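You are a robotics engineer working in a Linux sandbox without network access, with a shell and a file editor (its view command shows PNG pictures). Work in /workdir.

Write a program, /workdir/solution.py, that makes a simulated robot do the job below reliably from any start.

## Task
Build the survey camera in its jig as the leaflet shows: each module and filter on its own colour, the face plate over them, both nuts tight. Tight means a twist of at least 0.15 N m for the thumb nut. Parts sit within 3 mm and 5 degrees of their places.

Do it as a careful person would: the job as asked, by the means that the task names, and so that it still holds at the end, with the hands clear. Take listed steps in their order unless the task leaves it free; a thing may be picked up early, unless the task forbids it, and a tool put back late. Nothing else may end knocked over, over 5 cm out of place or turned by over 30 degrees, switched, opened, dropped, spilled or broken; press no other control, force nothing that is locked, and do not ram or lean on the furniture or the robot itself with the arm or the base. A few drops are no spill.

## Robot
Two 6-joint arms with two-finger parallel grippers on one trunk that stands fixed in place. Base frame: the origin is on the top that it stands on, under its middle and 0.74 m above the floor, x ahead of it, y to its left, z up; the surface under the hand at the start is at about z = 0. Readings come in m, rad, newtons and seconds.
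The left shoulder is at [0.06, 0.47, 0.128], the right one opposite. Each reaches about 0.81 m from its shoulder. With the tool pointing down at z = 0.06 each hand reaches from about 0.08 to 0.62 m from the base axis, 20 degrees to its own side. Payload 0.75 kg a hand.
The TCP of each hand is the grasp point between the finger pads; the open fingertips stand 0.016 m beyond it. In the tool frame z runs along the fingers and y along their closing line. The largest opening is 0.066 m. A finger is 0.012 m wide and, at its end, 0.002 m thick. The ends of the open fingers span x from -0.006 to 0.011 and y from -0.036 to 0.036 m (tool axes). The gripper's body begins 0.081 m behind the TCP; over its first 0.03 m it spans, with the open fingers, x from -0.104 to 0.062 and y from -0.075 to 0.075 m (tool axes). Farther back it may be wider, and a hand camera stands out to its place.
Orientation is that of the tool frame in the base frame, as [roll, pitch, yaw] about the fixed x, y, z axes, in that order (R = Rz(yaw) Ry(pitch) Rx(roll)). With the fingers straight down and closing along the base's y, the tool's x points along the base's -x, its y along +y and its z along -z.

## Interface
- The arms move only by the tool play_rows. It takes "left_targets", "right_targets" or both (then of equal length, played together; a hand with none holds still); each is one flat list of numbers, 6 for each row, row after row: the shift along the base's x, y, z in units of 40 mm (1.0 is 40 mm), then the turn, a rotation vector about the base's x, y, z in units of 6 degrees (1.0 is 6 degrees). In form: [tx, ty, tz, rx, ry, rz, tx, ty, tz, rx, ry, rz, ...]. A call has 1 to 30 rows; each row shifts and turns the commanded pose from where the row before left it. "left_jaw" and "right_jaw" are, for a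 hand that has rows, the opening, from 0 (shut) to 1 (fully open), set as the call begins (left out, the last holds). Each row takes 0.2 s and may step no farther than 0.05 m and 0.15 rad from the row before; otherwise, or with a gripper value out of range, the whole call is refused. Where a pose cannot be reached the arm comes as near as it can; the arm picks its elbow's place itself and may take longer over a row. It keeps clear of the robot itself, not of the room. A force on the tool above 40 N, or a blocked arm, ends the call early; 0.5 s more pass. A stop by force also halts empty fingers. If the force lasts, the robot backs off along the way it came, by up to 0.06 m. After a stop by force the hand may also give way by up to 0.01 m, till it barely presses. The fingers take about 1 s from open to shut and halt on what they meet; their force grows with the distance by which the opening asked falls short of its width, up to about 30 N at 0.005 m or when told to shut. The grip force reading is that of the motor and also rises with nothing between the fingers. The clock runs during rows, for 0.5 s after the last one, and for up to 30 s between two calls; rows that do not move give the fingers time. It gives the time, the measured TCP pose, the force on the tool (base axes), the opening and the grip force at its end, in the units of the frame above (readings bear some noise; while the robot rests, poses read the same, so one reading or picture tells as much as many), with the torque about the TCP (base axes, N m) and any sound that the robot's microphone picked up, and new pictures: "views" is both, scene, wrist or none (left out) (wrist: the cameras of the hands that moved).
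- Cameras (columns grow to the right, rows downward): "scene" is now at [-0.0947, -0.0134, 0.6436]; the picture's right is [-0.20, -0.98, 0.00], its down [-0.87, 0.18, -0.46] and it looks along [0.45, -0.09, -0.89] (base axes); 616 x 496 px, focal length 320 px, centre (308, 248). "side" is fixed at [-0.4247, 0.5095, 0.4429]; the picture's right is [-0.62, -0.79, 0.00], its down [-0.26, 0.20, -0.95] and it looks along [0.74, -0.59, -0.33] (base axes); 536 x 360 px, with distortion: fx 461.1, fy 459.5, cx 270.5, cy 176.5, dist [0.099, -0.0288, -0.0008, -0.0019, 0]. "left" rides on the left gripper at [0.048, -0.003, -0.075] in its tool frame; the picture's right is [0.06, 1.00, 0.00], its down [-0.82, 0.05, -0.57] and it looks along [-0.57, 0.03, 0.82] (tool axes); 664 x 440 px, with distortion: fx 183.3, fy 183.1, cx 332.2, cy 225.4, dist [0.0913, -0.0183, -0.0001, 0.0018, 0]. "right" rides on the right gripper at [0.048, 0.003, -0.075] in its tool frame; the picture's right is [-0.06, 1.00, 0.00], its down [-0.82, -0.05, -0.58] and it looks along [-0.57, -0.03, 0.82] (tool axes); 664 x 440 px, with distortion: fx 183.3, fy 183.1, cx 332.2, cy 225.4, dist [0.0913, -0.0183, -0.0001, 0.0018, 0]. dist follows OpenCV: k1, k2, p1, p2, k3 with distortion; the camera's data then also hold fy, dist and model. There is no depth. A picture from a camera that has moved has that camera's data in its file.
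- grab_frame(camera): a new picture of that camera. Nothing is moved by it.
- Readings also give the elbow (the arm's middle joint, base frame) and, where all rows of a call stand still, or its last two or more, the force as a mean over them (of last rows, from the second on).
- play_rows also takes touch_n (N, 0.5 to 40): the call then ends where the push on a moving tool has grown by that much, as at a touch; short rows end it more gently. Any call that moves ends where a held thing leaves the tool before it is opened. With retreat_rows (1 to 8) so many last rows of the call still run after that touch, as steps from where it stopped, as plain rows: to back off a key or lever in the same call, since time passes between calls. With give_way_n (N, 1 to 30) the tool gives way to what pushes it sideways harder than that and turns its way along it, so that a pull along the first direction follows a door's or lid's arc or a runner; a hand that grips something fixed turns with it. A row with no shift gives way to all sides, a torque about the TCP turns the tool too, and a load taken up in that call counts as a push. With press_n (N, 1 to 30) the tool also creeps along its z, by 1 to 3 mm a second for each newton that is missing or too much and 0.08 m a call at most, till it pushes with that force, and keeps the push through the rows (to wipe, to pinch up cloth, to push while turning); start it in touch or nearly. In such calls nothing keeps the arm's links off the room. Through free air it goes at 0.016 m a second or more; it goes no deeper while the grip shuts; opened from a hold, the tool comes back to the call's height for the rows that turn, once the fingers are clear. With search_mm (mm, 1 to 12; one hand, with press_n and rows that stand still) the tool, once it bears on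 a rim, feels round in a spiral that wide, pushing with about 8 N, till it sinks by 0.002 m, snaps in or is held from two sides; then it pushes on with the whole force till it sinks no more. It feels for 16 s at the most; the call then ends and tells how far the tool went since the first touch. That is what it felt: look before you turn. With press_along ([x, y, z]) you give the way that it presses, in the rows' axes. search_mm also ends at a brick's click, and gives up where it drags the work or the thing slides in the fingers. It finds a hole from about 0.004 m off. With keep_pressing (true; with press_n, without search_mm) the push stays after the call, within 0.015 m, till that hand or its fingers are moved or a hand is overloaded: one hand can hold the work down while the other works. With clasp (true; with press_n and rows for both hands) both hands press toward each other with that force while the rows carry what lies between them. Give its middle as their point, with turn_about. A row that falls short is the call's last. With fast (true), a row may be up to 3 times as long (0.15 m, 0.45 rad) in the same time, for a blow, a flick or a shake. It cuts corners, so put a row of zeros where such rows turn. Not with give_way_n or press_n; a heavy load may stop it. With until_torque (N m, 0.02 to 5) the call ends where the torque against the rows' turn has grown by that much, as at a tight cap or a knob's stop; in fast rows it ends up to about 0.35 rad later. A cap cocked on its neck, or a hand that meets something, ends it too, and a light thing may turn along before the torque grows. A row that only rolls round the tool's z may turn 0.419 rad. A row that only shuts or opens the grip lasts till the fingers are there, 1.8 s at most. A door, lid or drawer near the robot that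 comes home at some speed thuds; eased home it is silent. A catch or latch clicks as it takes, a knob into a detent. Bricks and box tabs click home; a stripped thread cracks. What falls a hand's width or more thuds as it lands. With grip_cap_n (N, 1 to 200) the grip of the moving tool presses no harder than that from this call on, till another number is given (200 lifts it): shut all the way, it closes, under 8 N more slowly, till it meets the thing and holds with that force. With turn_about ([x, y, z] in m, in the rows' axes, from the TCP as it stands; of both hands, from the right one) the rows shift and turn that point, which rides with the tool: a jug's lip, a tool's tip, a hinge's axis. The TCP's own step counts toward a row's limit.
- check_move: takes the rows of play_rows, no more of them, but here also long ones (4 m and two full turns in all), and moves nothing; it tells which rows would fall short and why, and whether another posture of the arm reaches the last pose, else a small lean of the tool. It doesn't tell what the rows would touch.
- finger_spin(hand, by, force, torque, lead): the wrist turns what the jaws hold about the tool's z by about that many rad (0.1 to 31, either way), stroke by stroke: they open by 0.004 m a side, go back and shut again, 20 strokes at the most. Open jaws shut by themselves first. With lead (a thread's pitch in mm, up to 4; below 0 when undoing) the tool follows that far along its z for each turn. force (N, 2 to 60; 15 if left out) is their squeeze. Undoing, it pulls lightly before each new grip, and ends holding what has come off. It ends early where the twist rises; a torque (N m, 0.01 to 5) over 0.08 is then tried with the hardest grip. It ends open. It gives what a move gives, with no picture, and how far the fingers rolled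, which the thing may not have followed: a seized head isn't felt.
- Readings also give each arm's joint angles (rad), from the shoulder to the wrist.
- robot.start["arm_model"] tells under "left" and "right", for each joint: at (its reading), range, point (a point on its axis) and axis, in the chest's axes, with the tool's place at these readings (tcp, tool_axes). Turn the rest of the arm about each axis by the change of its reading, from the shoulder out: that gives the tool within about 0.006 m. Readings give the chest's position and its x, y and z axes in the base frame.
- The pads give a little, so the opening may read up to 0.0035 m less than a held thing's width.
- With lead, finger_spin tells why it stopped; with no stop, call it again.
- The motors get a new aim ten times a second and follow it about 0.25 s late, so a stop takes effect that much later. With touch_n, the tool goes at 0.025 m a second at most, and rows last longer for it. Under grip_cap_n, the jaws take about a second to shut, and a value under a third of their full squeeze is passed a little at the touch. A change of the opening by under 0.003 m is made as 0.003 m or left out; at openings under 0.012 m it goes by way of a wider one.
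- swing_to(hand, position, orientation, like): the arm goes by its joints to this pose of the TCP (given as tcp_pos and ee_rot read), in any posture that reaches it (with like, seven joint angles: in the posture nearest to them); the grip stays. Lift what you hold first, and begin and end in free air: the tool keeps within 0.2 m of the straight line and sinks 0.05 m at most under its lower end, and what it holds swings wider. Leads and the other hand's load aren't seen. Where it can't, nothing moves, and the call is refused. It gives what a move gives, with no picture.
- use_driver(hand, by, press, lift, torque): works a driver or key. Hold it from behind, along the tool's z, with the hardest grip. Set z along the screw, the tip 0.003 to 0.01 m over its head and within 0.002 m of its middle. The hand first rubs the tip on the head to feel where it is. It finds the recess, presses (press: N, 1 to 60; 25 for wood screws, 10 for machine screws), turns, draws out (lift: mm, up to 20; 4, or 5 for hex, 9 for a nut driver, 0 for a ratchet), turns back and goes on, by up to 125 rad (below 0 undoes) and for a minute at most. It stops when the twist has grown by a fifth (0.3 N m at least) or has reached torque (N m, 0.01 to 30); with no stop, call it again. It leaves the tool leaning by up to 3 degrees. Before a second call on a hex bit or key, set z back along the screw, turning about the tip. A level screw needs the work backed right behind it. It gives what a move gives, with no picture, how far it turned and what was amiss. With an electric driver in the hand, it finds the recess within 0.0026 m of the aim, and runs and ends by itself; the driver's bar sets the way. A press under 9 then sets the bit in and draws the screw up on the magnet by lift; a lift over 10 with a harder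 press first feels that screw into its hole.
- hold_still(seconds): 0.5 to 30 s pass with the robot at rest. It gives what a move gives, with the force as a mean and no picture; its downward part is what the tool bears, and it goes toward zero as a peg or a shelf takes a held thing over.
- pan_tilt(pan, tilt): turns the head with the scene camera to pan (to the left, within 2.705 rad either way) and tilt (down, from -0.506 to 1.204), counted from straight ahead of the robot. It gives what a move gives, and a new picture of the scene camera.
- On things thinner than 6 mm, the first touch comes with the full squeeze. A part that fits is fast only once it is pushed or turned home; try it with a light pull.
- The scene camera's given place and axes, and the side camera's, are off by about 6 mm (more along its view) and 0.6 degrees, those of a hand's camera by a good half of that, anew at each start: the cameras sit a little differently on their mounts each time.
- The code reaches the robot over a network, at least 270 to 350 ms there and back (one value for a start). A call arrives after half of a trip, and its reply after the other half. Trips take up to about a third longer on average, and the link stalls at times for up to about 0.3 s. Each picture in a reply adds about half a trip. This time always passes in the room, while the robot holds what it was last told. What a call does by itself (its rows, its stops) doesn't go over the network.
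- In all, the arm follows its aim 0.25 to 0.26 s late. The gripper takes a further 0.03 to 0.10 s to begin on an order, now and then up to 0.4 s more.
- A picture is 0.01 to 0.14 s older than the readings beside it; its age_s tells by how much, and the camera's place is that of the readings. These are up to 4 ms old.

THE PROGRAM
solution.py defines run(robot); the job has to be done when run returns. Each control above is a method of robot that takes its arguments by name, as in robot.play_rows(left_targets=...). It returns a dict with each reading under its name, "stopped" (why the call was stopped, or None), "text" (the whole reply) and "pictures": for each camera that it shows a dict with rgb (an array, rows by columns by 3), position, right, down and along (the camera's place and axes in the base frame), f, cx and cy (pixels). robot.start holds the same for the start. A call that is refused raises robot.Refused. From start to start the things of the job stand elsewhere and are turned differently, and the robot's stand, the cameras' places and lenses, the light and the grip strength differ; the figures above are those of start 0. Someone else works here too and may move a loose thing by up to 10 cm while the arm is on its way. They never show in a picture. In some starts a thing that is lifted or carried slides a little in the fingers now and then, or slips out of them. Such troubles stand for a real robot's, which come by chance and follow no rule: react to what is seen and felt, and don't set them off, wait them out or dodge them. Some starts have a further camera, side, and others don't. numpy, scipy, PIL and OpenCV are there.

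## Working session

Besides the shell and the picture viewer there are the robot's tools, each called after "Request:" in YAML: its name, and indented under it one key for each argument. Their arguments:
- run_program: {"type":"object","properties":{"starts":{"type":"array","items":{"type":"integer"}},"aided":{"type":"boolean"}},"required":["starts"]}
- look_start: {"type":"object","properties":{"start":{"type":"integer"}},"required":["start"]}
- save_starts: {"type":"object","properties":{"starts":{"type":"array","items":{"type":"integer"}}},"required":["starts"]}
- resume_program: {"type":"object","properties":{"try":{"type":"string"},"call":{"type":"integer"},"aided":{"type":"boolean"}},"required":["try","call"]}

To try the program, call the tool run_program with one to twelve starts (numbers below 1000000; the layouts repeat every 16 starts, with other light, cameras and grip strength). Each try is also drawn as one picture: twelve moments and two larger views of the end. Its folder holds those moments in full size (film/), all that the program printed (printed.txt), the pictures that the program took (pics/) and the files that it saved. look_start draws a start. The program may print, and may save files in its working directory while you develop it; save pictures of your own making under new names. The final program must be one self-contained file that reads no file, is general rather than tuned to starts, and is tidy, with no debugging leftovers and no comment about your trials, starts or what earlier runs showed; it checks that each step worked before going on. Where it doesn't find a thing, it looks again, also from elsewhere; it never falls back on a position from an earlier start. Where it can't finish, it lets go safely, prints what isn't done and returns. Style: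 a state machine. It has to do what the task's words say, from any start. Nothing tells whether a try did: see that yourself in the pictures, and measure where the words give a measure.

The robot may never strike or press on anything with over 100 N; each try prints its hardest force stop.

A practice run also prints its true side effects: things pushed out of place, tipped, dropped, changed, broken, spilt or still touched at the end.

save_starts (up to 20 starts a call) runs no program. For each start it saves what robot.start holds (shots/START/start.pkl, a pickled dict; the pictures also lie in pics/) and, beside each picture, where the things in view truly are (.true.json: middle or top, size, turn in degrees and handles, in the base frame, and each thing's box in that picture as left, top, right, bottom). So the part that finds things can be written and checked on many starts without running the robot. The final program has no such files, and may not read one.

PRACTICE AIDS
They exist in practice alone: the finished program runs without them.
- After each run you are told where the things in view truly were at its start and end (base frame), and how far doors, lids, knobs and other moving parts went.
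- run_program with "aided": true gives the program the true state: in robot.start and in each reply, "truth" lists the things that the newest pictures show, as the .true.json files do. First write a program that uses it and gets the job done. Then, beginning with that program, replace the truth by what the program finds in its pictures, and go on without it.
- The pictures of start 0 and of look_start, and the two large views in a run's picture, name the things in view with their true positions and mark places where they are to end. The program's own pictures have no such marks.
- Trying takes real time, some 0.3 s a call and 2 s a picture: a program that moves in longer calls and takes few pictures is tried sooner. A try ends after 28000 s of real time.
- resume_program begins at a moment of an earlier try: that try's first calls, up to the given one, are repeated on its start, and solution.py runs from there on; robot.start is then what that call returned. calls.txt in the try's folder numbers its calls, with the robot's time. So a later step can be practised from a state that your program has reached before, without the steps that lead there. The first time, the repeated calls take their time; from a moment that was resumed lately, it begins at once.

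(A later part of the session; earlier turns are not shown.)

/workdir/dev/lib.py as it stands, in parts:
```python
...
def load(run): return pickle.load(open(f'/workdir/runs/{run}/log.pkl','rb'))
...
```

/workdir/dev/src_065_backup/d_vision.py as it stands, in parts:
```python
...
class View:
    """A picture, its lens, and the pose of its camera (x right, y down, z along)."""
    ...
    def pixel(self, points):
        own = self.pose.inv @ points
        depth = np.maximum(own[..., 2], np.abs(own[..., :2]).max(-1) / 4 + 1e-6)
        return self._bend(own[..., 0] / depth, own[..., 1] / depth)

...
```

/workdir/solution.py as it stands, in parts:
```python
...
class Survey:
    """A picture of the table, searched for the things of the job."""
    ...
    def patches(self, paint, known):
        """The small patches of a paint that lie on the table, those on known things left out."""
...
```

```bash
cd /workdir && sed -n 330,640p src/h_job.py
```

```text
    def grasp(self):
        """Looks at the part from close by, takes it and lifts it."""
        part, kind = self.part, self.part.kind
        plan = self.bench.plan(part, self.arm)
        if not plan.arm:
            return self.retrieve
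        self.use(plan.arm)
        arm, grasp = self.arm, part.pose.inv @ plan.tool
        self.travel(raised(plan.tool), kind.opening)
        arm.line(plan.tool.moved(Z * 42 * MM))
        pose = self.sight_loose(arm.look(), part, 12 * MM)
        if pose is None:
            self.bench.shunned.append(plan.tool)
            return self.approach
        part.pose = pose
        return self.carry if self.take(pose @ grasp, pose) else self.approach

    def carry(self):
        """Checks the hold and takes the part over its seat."""
        bench, part = self.bench, self.part
        if not self.sight_held(self.arm.look()):
            return self.put_down
        best = bench.best_stance(self.arm, part, bench.housing @ bench.seat(part), self.held.inv, True)
        if best.tool is None or (part.kind is NUT and np.arccos(-self.held.R[2, 2]) > 6 * DEG):
            return self.put_down
        self.goal = bench.housing.inv @ best.tool @ self.held
        self.travel(raised(best.tool))
        return self.start_thread if part.kind is NUT else self.seat

    def put_down(self):
        """Sets the part on bare table, for a new hold or for the other arm."""
        arm, bench, part = self.arm, self.bench, self.part
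        if arm.width < part.kind.width / 2:
            self.held = None
            return self.search
        spots = [*bench.way_stations(part, arm.tool.p, 1), *bench.way_stations(part, bench.housing.p * (0.6, 0, 0), 6),
                 *itertools.islice(bench.free_spots(part.kind, arm.tool.p, part), 30)]
        stances = (bench.best_stance(arm, part, spot, grasp) for grasp in landings(part.shape, self.held) for spot in spots)
        tool = next((best.tool for best in stances if best.tool), None)
        if tool is None:
            raise Halted("no room to put the part down")
        spot = tool @ self.held
        self.travel(raised(tool))
        arm.line(spot.moved(Z * 20 * MM) @ self.held.inv)
        self.sight_held(arm.look())
        arm.line(spot.moved(Z * 6 * MM) @ self.held.inv)
        arm.line(spot.moved(-Z * MM) @ self.held.inv, gently=True)
        arm.grip(part.kind.opening)
        self.held, part.pose = None, spot
        self.rise()
        return self.examine if self.visits[self.retrieve] else self.approach

    # states: a part is not where or as it should be

    def search(self):
        """Looks for the part, each time in another way: with the head camera, on the work, from the hands."""
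        part, bench = self.part, self.bench
        part.pose, part.rough, way = None, True, self.misses % 3
        self.misses += 1
        if self.misses > 6:
            self.trouble = f"the {part} was not found"
            return self.give_up
        if way == 1:
            part.pose = bench.housing.moved(Z * 0.05)
            return self.examine
        for survey in self.surveys_from_hands() if way else self.surveys_from_head():
            bench.take_stock(survey)
            if part.pose:
                return self.examine
        return self.search

    def examine(self):
        """Looks from three sides at where the part may be, and finds how it lies."""
        part, bench = self.part, self.bench
        place, surveys, standing = part.pose @ (Z * part.kind.waist), [], []
        self.use(min(self.arms, key=lambda arm: np.linalg.norm(arm.chain.shoulder - place)))
        for tool in bench.outlooks(self.arm, place):
            self.travel(tool, OPENING)
            view = self.arm.look()
            surveys.append(Survey(view, [self.arm.fingers]))
            standing += filter(None, [self.sight_loose(view, part, 36 * MM)])
        if len(standing) > 1 and np.ptp([pose.p for pose in standing], 0).max() < 3 * MM:
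            pose = standing[0]
        else:
            hunt = Hunt(surveys, part.kind, part.paint, bench.around(place, part, 0.3) + bench.fixtures())
            centre, strength = hunt.locate(place, 0.13) if len(surveys) > 1 else (place, 0)
            if strength > 0.06 and np.linalg.norm(centre - place) > 35 * MM:
                part.pose = Pose(centre - Z * part.kind.waist)
                return self.examine
            if strength <= 0.2:
                pose = None
            elif part.kind is NUT and bench.off_studs(centre) < 9 * MM and self.visits[self.examine] % 3:
                pose = bench.housing @ bench.seat(part, centre)
            else:
                pose = hunt.pose(centre)
        if pose is None:
            return self.approach if part.pose.p[2] < 4 * MM else self.search
        self.misses, part.rough = 0, False
        off = (bench.housing @ bench.seat(part, pose.p)).inv @ pose
        if pose.lean < 15 * DEG and np.hypot(*off.p[:2]) < 4 * MM and off.p[2] < 3 * MM and self.visits[self.inspect] < 3:
            self.goal = min(twins(part.kind, bench.seat(part, pose.p)), key=lambda seat: abs(wrap((bench.housing @ seat).yaw - pose.yaw)))
            self.travel(stance(*pose.p[:2], TRAVEL, self.arm.tool.yaw - np.pi))
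            return self.regrip if part.kind is NUT else self.inspect
        self.turned, self.pulls = 0.0, []
        if pose.lean < 25 * DEG and pose.p[2] < 4 * MM:
            part.pose = Pose.flat(*pose.p[:2], 0, pose.yaw)
            return self.approach
        part.pose = pose
        return self.retrieve

    def retrieve(self):
        """Takes a fallen part such that it can be set down upright, or at least on its side."""
        part, kind = self.part, self.part.kind
        for opening in (kind.opening, kind.release):
            plan = self.bench.rescue(part, opening)
            if plan.arm:
                self.use(plan.arm)
                self.travel(raised(plan.tool), opening)
                return self.put_down if self.take(plan.tool, part.pose) else self.examine
        if not part.put_off and len(self.bench.loose(kind)) > 1:
            part.put_off = True
            return self.choose
        self.trouble = f"no hand can get at the {part}"
        return self.give_up

    # states: building it in

    def seat(self):
        """Lines the part up over its seat, lowers it in and lets go."""
        arm, bench, part, kind = self.arm, self.bench, self.part, self.part.kind
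        arm.line(self.over(kind.entry + (27 * MM if kind is FILTER else 12 * MM)))
        view = arm.look()
        if not self.sight_held(view):
            return self.put_down
        hidden = [(part.shape, arm.tool @ self.held)]
        self.sight_work(view, hidden)
        if kind is FILTER:
            module = bench.module_under(part)
            found = fit(view, module.shape, bench.housing @ module.place, [MM, MM, 0.3 * MM, 0.004, 0.004, 0.03],
                        bench.work(module) + hidden + [arm.fingers])
            if trusted(found):
                module.place.p[:2] = self.goal.p[:2] = (bench.housing.inv @ found.pose.p)[:2]
            if 0 < found.share < 0.5 and not self.visits[self.go_back] or self.visits[self.seat] % 4 == 0:
                return self.go_back
        if not self.align(kind.entry + 4 * MM):
            return self.put_down
        if kind is FILTER:                       # pushed hard on the barrel's rim, it would tip and hook on
            arm.line(self.over(kind.entry - (3 + self.visits[self.seat]) * MM), gently=True)
            if not self.sight_load() or self.offset().p[2] > kind.entry - 1.5 * MM or self.offset().lean > 6 * DEG:
                return self.back_off
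        depth = -2 * MM
        if kind is MODULE:
            depth = max(depth, bench.housing.p[2] + RIM + 2.5 * MM - (self.over(0) @ TIP)[2])
        for push in (0, 2.5 * MM):
            arm.line(self.over(depth - push), gently=True)
            self.sight_load()
            if self.offset().p[2] < kind.sunk and self.offset().lean < 12 * DEG:
                arm.grip(kind.release)
                self.held = None
                self.rise()
                return self.inspect
            if np.hypot(*self.offset().p[:2]) > 1.6 * MM or self.offset().lean > 4 * DEG:
                break
        return self.back_off

    def back_off(self):
        """Lifts a part that did not go in, slowly and straight up, so that nothing comes along."""
        tipped = self.offset().lean > 10 * DEG
        self.arm.line(self.arm.tool.moved(Z * 20 * MM), gently=True)
        return self.put_down if tipped else self.seat

    def go_back(self):
        """Sets a filter aside and turns to its module, which may have left its seat."""
        module = self.bench.module_under(self.part)
        self.put_down()
        self.part, self.visits = module, module.visits
        module.pose, module.place = self.bench.housing @ module.place, None
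        return self.examine

    def inspect(self):
        """Checks that the part sits at its seat."""
        bench, part, kind = self.bench, self.part, self.part.kind
        spread, reaches = ([MM] * 3 + [0.02] * 3, (2.5, 1.5, 1.5)) if kind is FILTER else ([2 * MM] * 3 + [0.06] * 3, CLOSE)
        for view in self.views_of_seat():
            seat = bench.housing @ self.goal
            found = fit(view, part.shape, seat, spread, bench.work() + [self.arm.fingers], reaches=reaches)
            off = seat.inv @ found.pose
            if trusted(found) and np.linalg.norm(off.p) < 3 * MM and off.lean < (2 if kind is PLATE else 5) * DEG:
                if kind is PLATE:
                    bench.housing = found.pose @ self.goal.inv
                part.place = self.goal @ Pose.flat(*off.p[:2], 0, off.yaw) if kind is MODULE else self.goal
                return self.choose
        return self.search

    def start_thread(self):
        """Presses the nut on its stud and turns it till the thread draws it down; further attempts feel round that place."""
        arm, bench, failed = self.arm, self.bench, self.visits[self.start_thread] - 1
        arm.unwind()
        aside = turn(Z * failed * 135 * DEG) @ X * (1.5 * MM if failed else 0)
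        stud = bench.seat(self.part, bench.housing @ self.goal.p)
        self.goal = Pose(stud.p + aside, bench.housing.R.T @ upright(arm.tool).R @ self.held.R)
        arm.line(self.over(14 * MM))
        if not self.sight_load() or not self.align(4 * MM):
            return self.put_down
        self.turned = arm.stroke
        arm.press(max(self.offset().p[2], 0) + PRESS + 1.5 * MM)
        height = arm.tool.p[2]
        arm.wind(arm.stroke, 0.15)
        self.turned -= arm.stroke
        if height - arm.tool.p[2] > max(0.6 * LEAD * self.turned, 0.4 * MM) or not self.comes_off():
            return self.regrip
        self.turned = 0.0
        return self.start_thread

    def regrip(self):
        """Lets go of the nut on its stud and looks at it; unless it is tight, takes it again on the wrist's axis."""
        arm, bench = self.arm, self.bench
        arm.grip(NUT.opening)
        self.held = None
        arm.unwind()
        nut = self.sight_nut()
        if nut is None:
            return self.search
        around = Pose(bench.housing @ self.goal @ (nut.p * (0.5, 0.5, 1)) + Z * (5 * MM + TIP[2]), upright(arm.tool).R)
        if arm.tool.p[2] > around.p[2] + 15 * MM:
            arm.line(raised(around))
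            arm.line(around)
            return self.regrip
        tight = max(self.pulls, default=0) > FULL_TWIST or sum(pull > ENOUGH_TWIST for pull in self.pulls) >= 3
        if tight and nut.p[2] < -3.2 * MM:
            self.part.place = self.goal.moved(Z * nut.p[2])
            self.rise()
            return self.choose
        arm.settle(around, MM, Z * 4 * MM, tries=3)
        arm.grip(0)
        if arm.width < NUT.width - 3 * MM:
            return self.regrip
        if self.turned < 2 * np.pi:
            arm.press(PRESS)
        return self.tighten if self.pulls else self.screw

    def screw(self):
        """Turns the nut as far as the wrist goes; slowly, and feeling for it, where its seat may be near."""
        arm = self.arm
        while arm.stroke > 0.1:
            quick, before = QUICK_TURN - self.turned > 0.6, arm.stroke
            resisted = arm.wind(min(before, QUICK_TURN - self.turned if quick else 0.6), 0.35 if quick else 0.1)
            self.turned += before - arm.stroke
            if resisted or arm.twist > SEATED_TWIST:
                return self.tighten
        if self.turned > MOST_TURN:
            self.trouble = "a nut does not come to its seat"
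            return self.give_up
        return self.regrip

    def tighten(self):
        """Pulls on in small steps, till the twist is well over what is asked or the fingers only slip."""
        arm, twists, peaks = self.arm, [0.0, 0.0], [0.0]
        while arm.stroke > 0 and arm.width > NUT.width - 1.2 * MM and peaks[-1] <= FULL_TWIST:
            arm.roll(-PULL_STEP, PULL_STEP)
            self.turned += PULL_STEP
            twists.append(arm.twist)
            peaks.append(max(peaks[-1], np.mean(twists[-3:])))
            if len(peaks) > 6 and peaks[-1] < SEATED_TWIST and not self.pulls:
                return self.screw
            if len(peaks) > 20 or sum(peak > ASKED_TWIST for peak in peaks) > 10:
                break
        if peaks[-1] > SEATED_TWIST:
            self.pulls.append(peaks[-1])
        return self.regrip

    # states: ending

    def recover(self):
        """Gets clear after a move that ended early."""
        self.get_clear()
        if self.bench.home is None:
            return self.begin
        if self.part is None:
            return self.calibrate
        return self.regrip if self.turned else self.carry if self.held else self.search

    def finish(self):
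        """Takes the hand clear of the finished camera."""
        self.park()
        print("The survey camera is built and both nuts are tight.")

    def give_up(self):
        """Lets go safely, gets clear and tells what is left."""
        print(f"Stopped: {self.trouble}. Not done:", ", ".join(map(str, self.bench.loose())))
        try:
            self.get_clear()
            if self.held:
                self.let_go()
            self.park()
        except self.mishaps as stop:
            print(f"The {self.arm.side} hand could not get clear: {stop}")


def run(robot):
    job = Job(robot)
    job.run(job.begin)
```

```bash
cd /workdir && ls runs/067_start180/ && python3 dev/mont.py runs/067_start180/pics 425_left 427_scene 430_left 433_left 436_left 440_left 443_left -c 3 -s 0.7 -o view/a.png; for f in 425 430 433 436 440 443; do python3 -c "
import json;d=json.load(open('runs/067_start180/pics/${f}_left.json'));print($f,{k:d[k] for k in ('position','along','right')})"; done; sed -n 345,365p runs/067_start180/calls.txt
```

```text
calls.txt
film
film.png
pics
printed.txt
solution.py
425 {'position': [0.0354, 0.6181, 0.182], 'along': [-0.0372, 0.591, -0.8058], 'right': [-0.9992, -0.011, 0.0381]}
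430 {'position': [0.1144, 0.7192, 0.1829], 'along': [-0.4985, -0.2909, -0.8166], 'right': [0.5566, -0.8296, -0.0443]}
433 {'position': [-0.0618, 0.6941, 0.1854], 'along': [0.5166, -0.1497, -0.8431], 'right': [0.2824, 0.9593, 0.0027]}
436 {'position': [-0.0895, 0.657, 0.2009], 'along': [-0.0727, -0.5681, -0.8197], 'right': [0.9972, -0.0549, -0.0504]}
440 {'position': [-0.1775, 0.5, 0.1974], 'along': [0.446, 0.3203, -0.8358], 'right': [-0.5973, 0.8019, -0.0114]}
443 {'position': [-0.2476, 0.5739, 0.1789], 'along': [0.2752, -0.5087, -0.8157], 'right': [0.854, 0.5191, -0.0356]}
345 794.8 s play_rows
346 796.3 s play_rows
347 800.3 s play_rows
348 801.8 s play_rows
349 803.2 s play_rows
350 807.0 s play_rows
351 808.1 s play_rows
352 810.3 s play_rows
353 812.4 s play_rows
354 814.6 s play_rows
355 816.6 s play_rows
356 819.1 s play_rows
357 821.2 s play_rows
358 823.3 s play_rows
359 826.2 s play_rows
360 827.4 s play_rows
361 828.4 s play_rows
362 829.4 s play_rows
363 830.5 s play_rows
364 832.0 s play_rows
365 835.0 s play_rows
```

View /workdir/view/a.png

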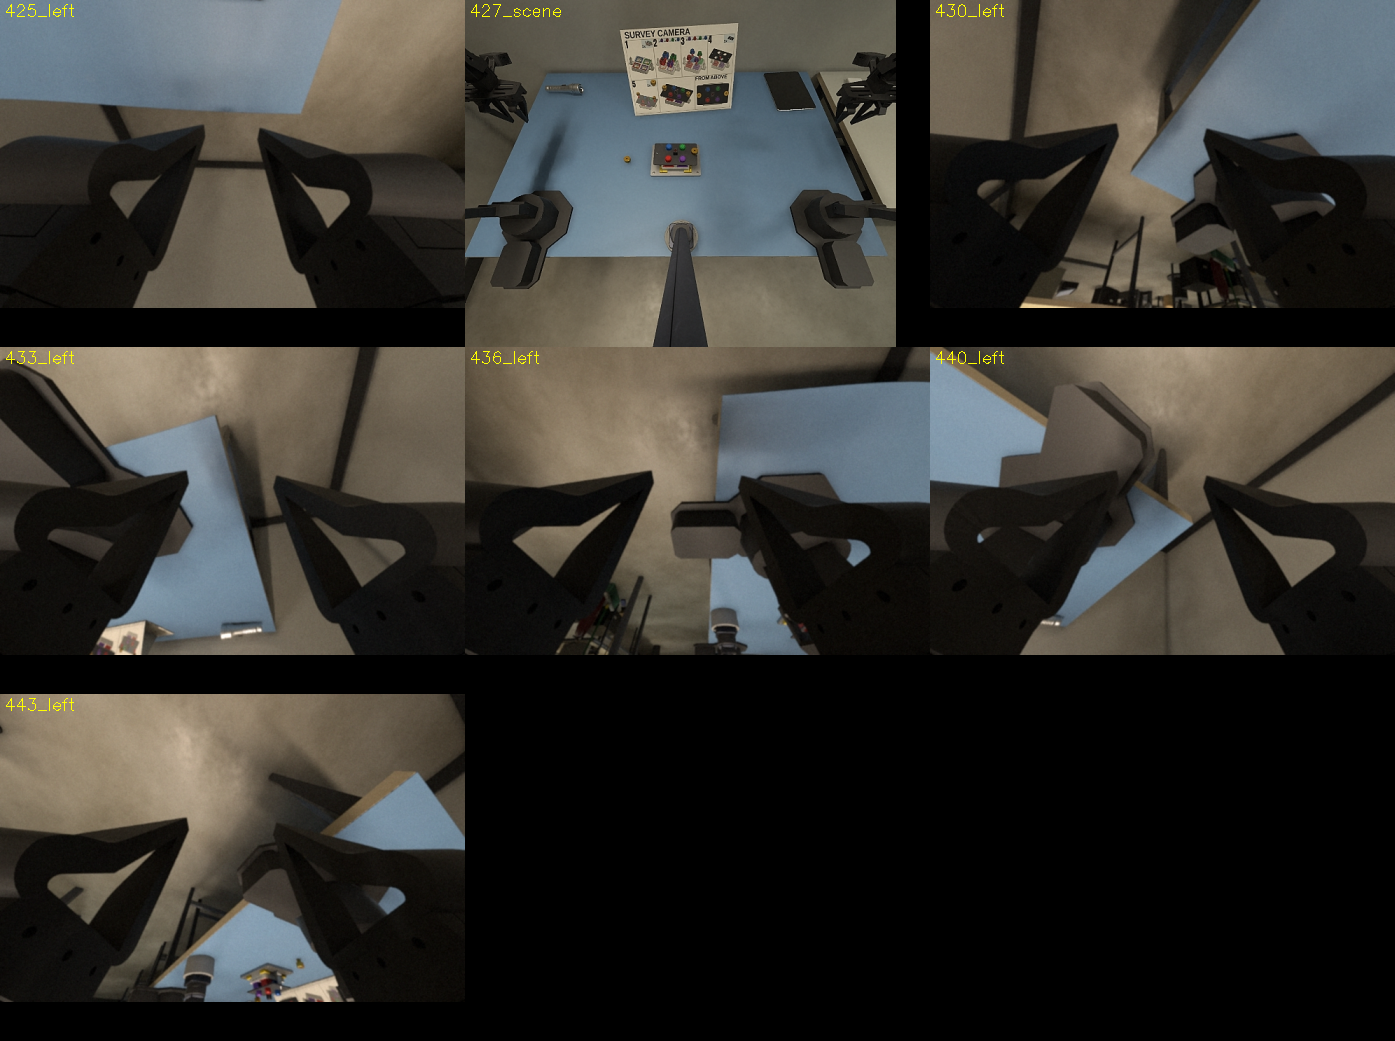

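```bash
cd /workdir && cat src/e_survey.py && ls runs/067_start180/pics | grep scene
```

```text
# ----------------------------------------------------------------------------- finding things on the table

CELL = 3 * MM
GROUND = np.stack(np.meshgrid(np.arange(-0.09, 0.78, CELL), np.arange(-0.69, 0.69, CELL), indexing="ij"), -1)
TINTED = 0.16
Patch = namedtuple("Patch", "place area dark")


def within_work(place):
    return (place[..., 0] > -0.06) & (place[..., 0] < 0.6) & (np.abs(place[..., 1]) < 0.66)


def footprint(solids, spots):
    """Which of some places (x, y) lie over a list of solids."""
    inside = np.zeros(spots.shape[:-1], bool)
    for s in solids:
        across = np.abs(spots - (s.x, s.y))
        inside |= np.linalg.norm(across, axis=-1) < s.hx if s.round else np.all(across < (s.hx, s.hy), -1)
    return inside


class Survey:
    """A picture of the table, searched for the things of the job."""

    def __init__(self, view, hidden=()):
        self.view = view
        height, width = view.rgb.shape[:2]
        self.pixels = np.stack(np.meshgrid(np.arange(width), np.arange(height)), -1).astype(float)
        self.rays = view.ray(self.pixels)
        self.spots = view.pose.p + self.rays * ((0.012 - view.pose.p[2]) / np.minimum(self.rays[..., 2:], -1e-3))
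        self.open = cast(hidden, view.pose.p, self.rays)[0] == np.inf
        near = self.open & (np.abs(self.spots[..., 0] - 0.27) < 0.25) & (np.abs(self.spots[..., 1]) < 0.6)
        self.soft = cv2.GaussianBlur(view.rgb, (0, 0), 0.7)
        self.table = np.median(self.soft[near], 0) if near.any() else np.full(3, 128.0)
        self.strange = np.clip(np.abs(chroma(self.soft) - chroma(self.table)) / max(0.2, 0.7 * abs(chroma(self.table))), 0, 1)

    def from_above(self, image, z, unseen):
        pixels = self.view.pixel(np.dstack([GROUND, np.full(GROUND.shape[:2], z)]))
        known = self.view.shows(pixels) & (sample(self.open.astype(float), pixels) > 0.5)
        return np.where(known, sample(image, pixels), unseen).astype(np.float32)

    def outline(self, zones, z, yaws, allowed):
        """The flat pose at which weighted zones (weight, solids, cut-outs) best sort things from table."""
        plan = self.from_above(self.strange, z, 0.5)
        half = int(max(np.hypot(abs(s.x) + s.hx, abs(s.y) + s.hy) for _, solids, _ in zones for s in solids) / CELL) + 1
        grid = np.stack(np.meshgrid(*[np.arange(-half, half + 1) * CELL] * 2, indexing="ij"), -1)
        best = (None, -1.0)
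        for yaw in yaws:
            own = grid @ turn(Z * yaw)[:2, :2]
            masks = [(weight, footprint(solids, own) & ~footprint(cuts, own)) for weight, solids, cuts in zones]
            kernel = sum(weight * mask / mask.sum() for weight, mask in masks).astype(np.float32)
            score = np.where(allowed, cv2.filter2D(plan, -1, kernel, borderType=cv2.BORDER_REPLICATE), -1)
            if score.max() > best[1]:
                best = (Pose.flat(*GROUND.reshape(-1, 2)[score.argmax()], 0, yaw), score.max())
        return best

    def leaflet(self):
        """The middle of the leaflet's foot, with x pointing behind it; or None."""
        sheet = [block("", 0.05, LEAFLET_WIDTH, 0, 0, 0.025)]
        front = [block("", 0.03, LEAFLET_WIDTH, 0, 0, -0.015)]
        beside = [block("", 0.03, 0.04, 0, 0, 0.015, side * (LEAFLET_WIDTH / 2 + 0.03)) for side in (-1, 1)]
        pose, score = self.outline([(1, sheet, []), (-0.7, front, []), (-0.3, beside, [])], 0,
                                   np.arange(-45, 46, 3) * DEG, GROUND[..., 0] > 0.3)
        return pose if score > 0.6 else None

    def housing(self):
        """The housing's pose and the colours of its frames, or None."""
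        base = JIG[:1]
        around = [block("", 2 * base[0].hx + 0.04, 2 * base[0].hy + 0.04, 0, 0)]
        jig, score = self.outline([(1, base, []), (-1, around, base)], base[0].z1, np.arange(-90, 90, 3) * DEG,
                                  (np.abs(GROUND[..., 0] - 0.3) < 0.2) & (np.abs(GROUND[..., 1]) < 0.35))
        if score < 0.45:
            return None
        along = np.linspace(-1, 1, 9)
        square = 17.8 * MM * np.array([(t, s) for t in along for s in (-1, 1)] + [(s, t) for t in along for s in (-1, 1)])
        frames = np.array([np.c_[square + PITCH * np.array(corner), np.full(len(square), RIM)] for corner in CORNERS])
        steps = np.arange(-14, 14.1, 1.0) * MM
        shifts = np.stack(np.meshgrid(steps, steps, [0], indexing="ij"), -1).reshape(-1, 3)
        best = (-np.inf,)
        for yaw in np.arange(-6, 6.1, 1.0) * DEG:
            pose = Pose(jig.p, turn(Z * yaw) @ jig.R)
            tints = chroma(self.view.colour(self.view.pixel((pose @ frames)[:, :, None] + shifts))).mean(1)
            tints -= tints.mean(0)
            for order in itertools.permutations(COLOURS):
                score = sum((tint * np.exp(-1j * HUES[colour] * DEG)).real for tint, colour in zip(tints, order))
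                if score.max() > best[0]:
                    best = (score.max(), pose.moved(shifts[score.argmax()]), order)
        return best[1:] if best[0] > 0.25 else None

    def plate(self, allowed):
        """The face plate's pose, or None."""
        sheet, holes = plate_shape()[:1], [s for s in plate_shape() if s.paint == "hole" and s.hx > 5 * MM]
        around = [block("", 2 * sheet[0].hx + 0.03, 2 * sheet[0].hy + 0.03, 0, 0)]
        cores = [s._replace(hx=0.6 * s.hx) for s in holes]
        pose, score = self.outline([(1, sheet, holes), (-0.55, around, sheet), (-0.45, cores, [])], SHEET,
                                   np.arange(-90, 90, 4) * DEG, allowed)
        return pose if score > 0.55 else None

    def tint(self, paint):
        """How much more of a paint each pixel shows than the table does."""
        if paint == "gold":
            return likeness(self.soft * (self.table.mean() / self.table) ** 0.3, paint)
        return likeness(self.soft, paint) - max(likeness(self.table, paint), 0)

    def patches(self, paint, known):
        """The small patches of a paint that lie on the table, those on known things left out."""
        value = self.tint(paint)
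        labels = ndimage.label((value > TINTED) & self.open)[0]
        found = []
        for index, box in enumerate(ndimage.find_objects(labels), 1):
            box = tuple(slice(max(side.start - 6, 0), side.stop + 6) for side in box)
            own = labels[box] == index
            if not 4 <= own.sum() <= 5000:
                continue
            own[own] = cast(known, self.view.pose.p, self.rays[box][own])[0] == np.inf
            own &= value[box] > 0.45 * value[box][own].max(initial=0)
            if own.sum() < 4:
                continue
            place = self.spots[box][own].mean(0)
            seen = self.view.pose.inv @ place
            area = own.sum() * seen[2] ** 3 / np.linalg.norm(seen) / self.view.focal.prod()
            close = ndimage.binary_dilation(own, iterations=3)
            around = ndimage.binary_dilation(own, iterations=6) & ~close
            free = self.strange[box][around][cast(known, self.view.pose.p, self.rays[box][around])[0] == np.inf]
            if within_work(place) and area < 2500 * MM ** 2 and np.sum(free < 0.6) > max(0.62 * len(free), 0.35 * around.sum()):
                dark = np.percentile(self.soft[box][close].max(-1), 2) / np.median(self.soft[box][around].max(-1))
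                found.append(Patch(place * (1, 1, 0), area, dark))
        merged = []
        for patch in sorted(found, key=lambda patch: -patch.area):
            twin = next((k for k, other in enumerate(merged) if np.linalg.norm(other.place - patch.place) < 28 * MM), None)
            if twin is None:
                merged.append(patch)
            else:
                merged[twin] = merged[twin]._replace(area=merged[twin].area + patch.area)
        return [patch for patch in merged if patch.area > 120 * MM ** 2]


class Hunt:
    """Pictures of one place from several sides, searched for a part that may lie any way up, even on other things."""

    def __init__(self, surveys, kind, paint, known):
        self.surveys, self.kind, self.known = surveys, kind, known
        self.shape = [s._replace(paint=paint) if s.paint == "skip" else s for s in kind.shape(paint)]
        self.points = wire(self.shape, Z, 5 * MM)[0]
        marked = [s for s in self.shape if s.paint in HUES]
        self.mark = marked[0]                    # the coloured piece by which the part is found, and the middle of its colour
        self.heart = Z * np.average([(s.z0 + s.z1) / 2 for s in marked], weights=[s.hx ** 2 * (s.z1 - s.z0) for s in marked])
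        self.windows = self.supports = None

    def locate(self, near, radius):
        """The place at which the pictures show most of the part's colour where no known thing has it, and how much."""
        across, up = np.arange(-radius, radius, 3 * MM), np.arange(6, 90, 3) * MM
        grid = np.stack(np.meshgrid(near[0] + across, near[1] + across, up), -1).reshape(-1, 3)
        votes = []
        for survey in self.surveys:
            tinted = (survey.tint(self.mark.paint) > TINTED) & survey.open
            explained = np.zeros_like(tinted)
            explained[tinted] = np.isin(cast(self.known, survey.view.pose.p, survey.rays[tinted])[1], (self.mark.paint, "skip"))
            fresh = tinted & ~ndimage.binary_dilation(explained, iterations=3)
            pixels = survey.view.pixel(grid)
            blur = 0.4 * self.mark.hx * survey.view.focal[0] / np.linalg.norm(near - survey.view.pose.p)
            votes.append(sample(ndimage.gaussian_filter(fresh * 1.0, blur), pixels) * survey.view.shows(pixels))
        votes = np.mean(np.sqrt(votes), 0) ** 2 * (1 - grid[:, 2])
        best = (votes >= 0.85 * votes.max()) & (np.linalg.norm(grid - grid[votes.argmax()], axis=1) < 20 * MM)
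        return grid[best].mean(0), votes.max()

    def focus(self, centre):
        """Keeps, of each picture, rays round a place, and what each paint would gain on them over the known things."""
        radius = np.linalg.norm(self.points - self.heart, axis=1).max() + 10 * MM
        steps = np.linspace(-radius, radius, 44)
        self.supports = [(TABLE, Pose())] + [thing for thing in self.known if clearance(centre[None], [thing]) < radius]
        self.windows = []
        for survey in self.surveys:
            eye, sight = survey.view.pose.p, unit(centre - survey.view.pose.p)
            right = unit(np.cross(sight, survey.view.pose.R[:, 1]))
            rays = unit(centre - eye + steps[:, None, None] * right + steps[:, None] * np.cross(sight, right)).reshape(-1, 3)
            pixels = survey.view.pixel(eye + rays)
            depth, paints = cast(self.known, eye, rays)
            light = survey.view.colour(pixels).sum(-1)
            glare = (paints == "") & (light > 1.3 * np.median(light))
            counts = (paints != "skip") & ~glare & survey.view.shows(pixels) & (sample(survey.open * 1.0, pixels) > 0.9)
            tints = {paint: sample(survey.tint(paint), pixels) for paint in {s.paint for s in self.shape} & {"black", *HUES}}
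            levels = {paint: 0.2 if paint in HUES else max(TINTED, 0.4 * np.percentile(tints[paint] * counts, 99)) for paint in tints}
            values = {paint: np.clip(tints[paint] / levels[paint] - 1, -1, 1) for paint in tints}
            before = sum(value * (paints == paint) for paint, value in values.items())
            self.windows.append((eye, rays, depth, {paint: (value - before) * counts for paint, value in values.items()}))

    def merit(self, pose):
        """How well the part at a pose explains the pictures, and rests on something; and how much of it would show."""
        gain = area = 0
        for eye, rays, behind, gains in self.windows:
            depth, paints = cast([(self.shape, pose)], eye, rays)
            for paint, values in gains.items():
                shown = values[(paints == paint) & (depth < behind + 3 * MM)]
                gain, area = gain + shown.sum(), area + np.abs(shown).sum()
        adrift = max(0, abs(clearance(pose @ self.points, self.supports)) - 1.5 * MM)
        return gain - area * adrift / (50 * MM), area

    def climb(self, pose, strides):
        """Shifts and turns the part about its heart for as long as its merit grows."""
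        lever = np.linalg.norm(self.points - self.heart, axis=1).max()
        moves = np.diag([1, 1, 1] + [1.5 / lever] * 3)
        best, pose = self.merit(pose)[0], pose @ Pose(self.heart)
        for stride in strides:
            for move in moves:
                for way in (stride, -stride):
                    while (merit := self.merit(pose.nudged(move * way) @ Pose(-self.heart))[0]) > best:
                        best, pose = merit, pose.nudged(move * way)
        return best, pose @ Pose(-self.heart)

    def pose(self, centre):
        """The part's pose near a place, or None."""
        self.focus(centre)
        spins = np.arange(0, self.kind.period, 23 * DEG)
        results = []
        for lean in (0, 20) if self.kind is PLATE else range(0, 181, 30):
            headings = np.linspace(0, 2 * np.pi, max(1, int(16 * np.sin(lean * DEG))), endpoint=False)
            starts = [Pose(centre, Rotation.from_euler("ZYZ", (heading, lean * DEG, spin)).as_matrix()) @ Pose(-self.heart)
                      for heading in headings for spin in spins]
            results += [self.climb(start, (2 * MM, MM)) for start in sorted(starts, key=self.merit)[-3:]]
        best = sorted(results, key=lambda result: -result[0])[:3]
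        merit, pose = max((self.climb(pose, (MM, 0.5 * MM, 0.5 * MM)) for _, pose in best), key=lambda result: result[0])
        possible = clearance(pose @ self.points, self.supports) > -5 * MM
        return pose if possible and merit > 0.5 * self.merit(pose)[1] > 0 else None
000_scene.json
000_scene.png
006_scene.json
006_scene.png
427_scene.json
427_scene.png
```

```bash
cd /workdir && ls dev shots | head -120; cat > dev/t180.py <<'E'
import sys, json, numpy as np
sys.path.insert(0,'.')
from PIL import Image
import solution as S
def load(p):
    d=json.load(open(p+'.json')); d['rgb']=np.array(Image.open(p+'.png').convert('RGB')); return d
for n in ('006','427'):
    v=S.View(load(f'runs/067_start180/pics/{n}_scene')); s=S.Survey(v)
    print(n, s.table)
    for p in s.patches('gold',[]): print(p.place.round(3), round(p.area*1e6), round(p.dark,2), v.pixel(p.place).round())
E
python3 dev/t180.py; sed -n 1,80p src/d_vision.py
```

```text
dev:
ba.pkl
ba.py
ba0.txt
ba1.txt
ba_prep.py
base.py
cams1.pkl
common.py
d1.py
e1.py
e10.py
e11.py
e12.py
e2.py
e3.py
e4.py
e5.py
e6.py
e7.py
e7lib.py
e8.py
e9.py
ed.py
ev1.py
ev2.py
fr.py
fr2.py
fr3.py
fs1.py
fs2.pkl
fs2.py
gl1.py
gl1_031.pkl
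gl1_037.pkl
gl2.py
gl3.py
gl4.py
gl4_032.pkl
gl4_037.pkl
gl5.py
gl6.pkl
gl6.py
gl7.py
gl7_031.pkl
gl7_037.pkl
gl8.py
h_job_feel_stud.py
k1.py
k2.npz
k2.py
k3.py
k4.pkl
k4.py
k5.py
k6.py
k7.py
k8.py
kin.py
lib.py
logwrap.py
m1.py
m2.py
mont.py
n1.py
n2.py
n3.py
n4.py
n5.py
n6.py
n7.py
n8.py
nuts.py
pl.py
plot.py
rec.sh
revive.py
slips.py
solution_058_final.py
src_032_backup
src_038_backup
src_045_backup
src_056_backup
src_065_backup
summ.py
sv.py
t.py
t1.py
t10.py
t11.py
t12.py
t13.py
t2.py
t3.py
t4.py
t5.py
t6.py
t7.py
t8.py
t9.py
thr.py
trace.py
up1.py
up1_035.pkl
up1_037.pkl
up2.py
v1.py
vis.py
x1.py
x_drop.py
x_drop2.py
x_filter.py
x_jump.py
x_nut1.py
x_nut2.py
x_nuts_only.py
x_pull.py
x_pull2.py
x_stud_err.py
x_tip.py
006 [ 91.32806 111.04138 123.81219]
[0.034 0.659 0.   ] 1534 0.17 [ 12. 328.]
[0.163 0.184 0.   ] 376 0.56 [232. 274.]
[0.288 0.198 0.   ] 358 0.46 [233. 230.]
[0.437 0.067 0.   ] 258 0.78 [284. 185.]
427 [ 91.37042  111.540924 124.93156 ]
[0.033 0.659 0.   ] 1509 0.17 [ 12. 328.]
[0.288 0.198 0.   ] 358 0.47 [233. 230.]

# ----------------------------------------------------------------------------- pictures and edge fitting

def log_colour(rgb):
    return np.log(np.asarray(rgb, np.float32) + 12)


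def chroma(rgb):
    """Colour apart from brightness, as a complex number."""
    r, g, b = np.moveaxis(log_colour(rgb), -1, 0)
    return (2 * r - g - b) / 6 ** 0.5 + 1j * (g - b) / 2 ** 0.5


HUES = {"red": 0, "gold": 48, "green": 132, "blue": 212, "purple": 277}
NEUTRAL = ("", "white", "skip")


def likeness(rgb, paint):
    """How strongly colours speak for a paint; about 0 for neutral ones."""
    if paint in HUES:
        own = chroma(rgb) * np.exp(-1j * HUES[paint] * DEG)
        return np.clip(own.real - 0.8 * np.abs(own.imag), -0.1, 1.1)
    if paint == "black":
        return np.clip(0.6 * (np.log(200) - log_colour(rgb).max(-1)) - 0.6 * np.abs(chroma(rgb)), -0.3, 1.2)
    return np.zeros(np.shape(rgb)[:-1])


def gilded(rgb):
    """Brass that mirrors a lamp shows white; gives such colours their gold back."""
    glare = np.clip((rgb[..., :2].min(-1, keepdims=True) - 170) / 70, 0, 1)
    return rgb * (1 - glare * (0, 0.2, 0.6))


class View:
    """A picture, its lens, and the pose of its camera (x right, y down, z along)."""

    def __init__(self, picture, pose=None):
        self.rgb = np.asarray(picture["rgb"], np.float32)
        self.focal = np.array([picture["f"], picture.get("fy") or picture["f"]], float)
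        self.centre = np.array([picture["cx"], picture["cy"]], float) - 0.5
        self.dist = np.zeros(5) if picture.get("dist") is None else np.array(picture["dist"], float)
        axes = np.array([picture["right"], picture["down"], picture["along"]], float).T
        self.pose = pose or Pose(picture["position"], square_up(axes))

    def _bend(self, x, y):
        k1, k2, p1, p2, k3 = self.dist
        r2 = np.minimum(x * x + y * y, 4.5)
        gain = 1 + r2 * (k1 + r2 * (k2 + r2 * k3))
        bent = (x * gain + 2 * p1 * x * y + p2 * (r2 + 2 * x * x), y * gain + p1 * (r2 + 2 * y * y) + 2 * p2 * x * y)
        return np.stack(bent, -1) * self.focal + self.centre

    def pixel(self, points):
        own = self.pose.inv @ points
        depth = np.maximum(own[..., 2], np.abs(own[..., :2]).max(-1) / 4 + 1e-6)
        return self._bend(own[..., 0] / depth, own[..., 1] / depth)

    def ray(self, pixels):
        flat = (pixels - self.centre) / self.focal
        for _ in range(10 if self.dist.any() else 0):
            flat = flat + 0.9 * (pixels - self._bend(flat[..., 0], flat[..., 1])) / self.focal
        return unit(np.concatenate([flat, np.ones_like(flat[..., :1])], -1)) @ self.pose.R.T

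    def on_level(self, pixels, z):
        rays = self.ray(np.asarray(pixels, float))
        return self.pose.p + rays * ((z - self.pose.p[2]) / np.minimum(rays[..., 2:], -1e-3))

    def shows(self, pixels, margin=0):
        height, width = self.rgb.shape[:2]
        return np.all((pixels >= margin) & (pixels <= np.array([width, height]) - 1 - margin), -1)

    def colour(self, pixels):
        return sample(self.rgb, pixels)


def sample(image, pixels):
    """Bilinear values of an image at (column, row) places."""
    height, width = image.shape[:2]
    u = np.clip(pixels[..., 0], 0, width - 1.001)
    v = np.clip(pixels[..., 1], 0, height - 1.001)
    i, j = u.astype(int), v.astype(int)
```

```bash
cd /workdir && cat dev/sv.py; ls shots | wc -l; ls shots | tr '\n' ' '; ls runs | wc -l; cat src/c_parts.py; ls shots/0 shots/0/pics 2>/dev/null; nproc
```

```text
from lib import *
import time
for d in sorted(glob.glob('/workdir/runs/019*')+glob.glob('/workdir/runs/020*')):
    L=load(os.path.basename(d)); S=Survey(View(L[0]['pictures']['scene'])); T=layout(int(d[-2:]))
    le=S.leaflet(); h=S.housing(); P=S.plate(np.ones(GROUND.shape[:2],bool))
    known=[(JIG+[block('',.106,.106,0,RIM+.003)],h[0]),(plate_shape(),P),([block('',.3,.44,0,.002,.15)],le)]
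    print(d[-2:],end=' ')
    for c in COLOURS+('gold',):
        out=[]
        for p in S.patches(c,known):
            t=min(T,key=lambda t:np.linalg.norm((t['centre']-p.place)[:2])); e=np.linalg.norm((t['centre']-p.place)[:2])
            nm=t['name'].split()[-1][:1] if e<.03 and (c in t['name'] or c=='gold' and 'nut' in t['name']) else 'XX%s'%p.place[:2].round(2)
            out.append(f'{nm} {p.area*1e6:.0f} {p.dark:.2f}')
        print(c[:1].upper(),';'.join(out),end='|')
    print()
16
0 1 10 11 12 13 14 15 2 3 4 5 6 7 8 9 239

# ----------------------------------------------------------------------------- the things of the job

COLOURS = ("red", "green", "blue", "purple")
CORNERS = ((1, 1), (1, -1), (-1, 1), (-1, -1))
PITCH = 25 * MM            # pockets lie this far from the housing's middle, along both axes
STUD = 68 * MM             # and the studs this far along its y
RIM = 28.5 * MM            # heights above the table
FLOOR = 16 * MM
POST_TOP = 45.6 * MM
STUD_TOP = 55 * MM
BODY = 26 * MM             # height of a module without its lens barrel
BARREL_TOP = 36.8 * MM
SHEET = 2.8 * MM           # thickness of the face plate
SEAT = FLOOR + 0.5 * MM    # underside of a seated module
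LEAFLET_WIDTH = 0.42
LEAFLET_LEAN = 20 * DEG
LEAFLET = [block("skip", 0.15, LEAFLET_WIDTH, 0, 0.285, 0.075)]
JIG = [block("white", 136 * MM, 178 * MM, 0, 8 * MM),
       *(block("skip", 34 * MM, 34 * MM, 8 * MM, 18 * MM, i * 42 * MM, j * 42 * MM) for i, j in CORNERS)]
MAST = [disc("skip", 0.1, 0, 0.02), disc("skip", 0.07, 0, 0.7)]
ARM_BASE = [disc("skip", 0.19, 0, 0.17)]
TABLE = [block("skip", 2, 2, -0.1, 0)]


def housing_shape(frames):
    shape = [block("white", 100 * MM, 100 * MM, 8 * MM, RIM)]
    for (i, j), colour in zip(CORNERS, frames):
        shape.append(block(colour, 39.85 * MM, 39.85 * MM, RIM, RIM + FILM, i * PITCH, j * PITCH))
        shape.append(block("hole", 31.3 * MM, 31.3 * MM, FLOOR, RIM + 2 * FILM, i * PITCH, j * PITCH))
    for side in (-1, 1):
        shape.append(disc("white", 14 * MM, 8 * MM, POST_TOP, 0, side * STUD))
        shape.append(disc("skip", 5 * MM, POST_TOP, STUD_TOP, 0, side * STUD))
    return shape


def module_shape(colour):
    screws = [disc("white", 3 * MM, BODY, BODY + FILM, i * 11.95 * MM, j * 11.95 * MM) for i, j in CORNERS]
    return [block(colour, 29.2 * MM, 29.2 * MM, 0, BODY), disc("black", 15.6 * MM, BODY, BARREL_TOP), *screws]


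def filter_shape(colour):
    return [disc(colour, 28.7 * MM, 0, 2 * MM), disc(colour, 21.85 * MM, 2 * MM, 15.7 * MM),
            disc(colour, 17.9 * MM, 15.7 * MM, 18.3 * MM), disc("line", 15.85 * MM, 18.3 * MM, 18.3 * MM)]


def plate_shape(paint="black"):
    shape = [block(paint, 156 * MM, 92.3 * MM, 0, SHEET), block(paint, 14 * MM, 14 * MM, SHEET, 25 * MM),
             disc("red", 10.8 * MM, 25 * MM, 25 * MM + FILM)]
    shape += [disc("hole", 23.65 * MM, -FILM, SHEET + FILM, i * PITCH, j * PITCH) for i, j in CORNERS]
    return shape + [disc("hole", 5.6 * MM, -FILM, SHEET + FILM, i * STUD, 0) for i in (-1, 1)]


def nut_shape(paint="gold"):
    """Only its top has a colour of its own; the sides mirror what is around."""
    return [disc(paint, 23.3 * MM, 20.7 * MM, 21.1 * MM), disc("skip", 23.2 * MM, 9.3 * MM, 20.7 * MM),
            disc("skip", 14 * MM, 0, 9.3 * MM), disc("black", 5.1 * MM, -FILM, 0),
            disc("black", 5.1 * MM, 21.1 * MM, 21.1 * MM + FILM)]


# width: what the jaws read on it; opening, release: the jaws before taking it and after letting it go;
# tips: the fingertips' height over its underside; pad: the point of the tool that is put on its axis;
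# top: where the gripped stretch ends; period: the turn after which it looks the same (small if round);
# entry: how far above its seat it first meets the work; sunk: below this the work leads it home;
# waist: the height on its axis at which it is taken when it has fallen.
Kind = namedtuple("Kind", "name shape width opening release tips pad top period entry sunk waist")
PAD = (3.3 * MM, 0, 11 * MM)
MODULE = Kind("camera module", module_shape, width=28.7 * MM, opening=47 * MM, release=38 * MM, tips=8 * MM, pad=PAD,
              top=BODY, period=90 * DEG, entry=RIM - SEAT, sunk=9 * MM, waist=14 * MM)
FILTER = Kind("lens filter", filter_shape, width=20.7 * MM, opening=42 * MM, release=32 * MM, tips=5 * MM, pad=PAD,
              top=15.7 * MM, period=15 * DEG, entry=BARREL_TOP - BODY, sunk=6 * MM, waist=10.5 * MM)
PLATE = Kind("face plate", plate_shape, width=15 * MM, opening=34 * MM, release=24 * MM, tips=6 * MM, pad=PAD,
             top=25 * MM, period=180 * DEG, entry=15.5 * MM, sunk=5.5 * MM, waist=15 * MM)
NUT = Kind("thumb nut", nut_shape, width=22.5 * MM, opening=41 * MM, release=32 * MM, tips=3 * MM,
           pad=(0.5 * MM, 0, 4 * MM), top=21.2 * MM, period=15 * DEG, entry=0, sunk=0, waist=15 * MM)


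def finger_shape(opening):
    """The two fingers in the tool frame, a little generous; edges that they hide are left out."""
    shape = []
    for back in np.arange(0, 64, 8) * MM:
        far = back + 8 * MM
        x0, x1 = -2.5 * MM - 0.36 * far, 9.7 * MM + 0.2 * far
        y0, y1 = opening / 2 - 0.5 * MM + 0.09 * back, opening / 2 + 3 * MM + 0.5 * far
        for side in (-1, 1):
            shape.append(block("skip", x1 - x0, y1 - y0, 16 * MM - far, 16.5 * MM - back, (x0 + x1) / 2, side * (y0 + y1) / 2))
    return shape


def hand_points(opening):
    """Points on the outside of the fingers, and on that of the gripper's body, in the tool frame."""
    fingers = [(x, side * y, 16 * MM - back)
               for back in np.array([0, 4, 8, 13, 19, 26, 35, 45, 60, 78]) * MM for side in (-1, 1)
               for x in np.linspace(-1.5 * MM - 0.35 * back, 8.7 * MM + 0.2 * back, 3)
               for y in (opening / 2 + 0.1 * back, opening / 2 + 2.5 * MM + 0.5 * min(back, 0.06))]
    body = [(x, y, z) for z in (-0.081, -0.111, -0.15) for x in np.linspace(-0.104, 0.062, 7) for y in np.linspace(-0.075, 0.075, 7)]
    camera = [(x, y, -0.062) for x in (0.034, 0.064) for y in (-0.016, 0.016)]
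    return np.array(fingers), np.array(body + camera)


def clearance(points, scene):
    """How far points stay from a list of (shape, pose); below zero where they are inside."""
    least = 1.0
    for shape, pose in scene:
        own = pose.inv @ points
        apart = np.min([distance(s, own) for s in shape if s.paint != "hole" and s.z1 - s.z0 > 2 * FILM], 0)
        least = min(least, np.max([apart] + [-distance(s, own) for s in shape if s.paint == "hole"], 0).min())
    return least
shots/0:
pics
start.pkl

shots/0/pics:
000_left.json
000_left.png
000_left.true.json
000_right.json
000_right.png
000_right.true.json
000_scene.json
000_scene.png
000_scene.true.json
000_side.json
000_side.png
000_side.true.json
2
```

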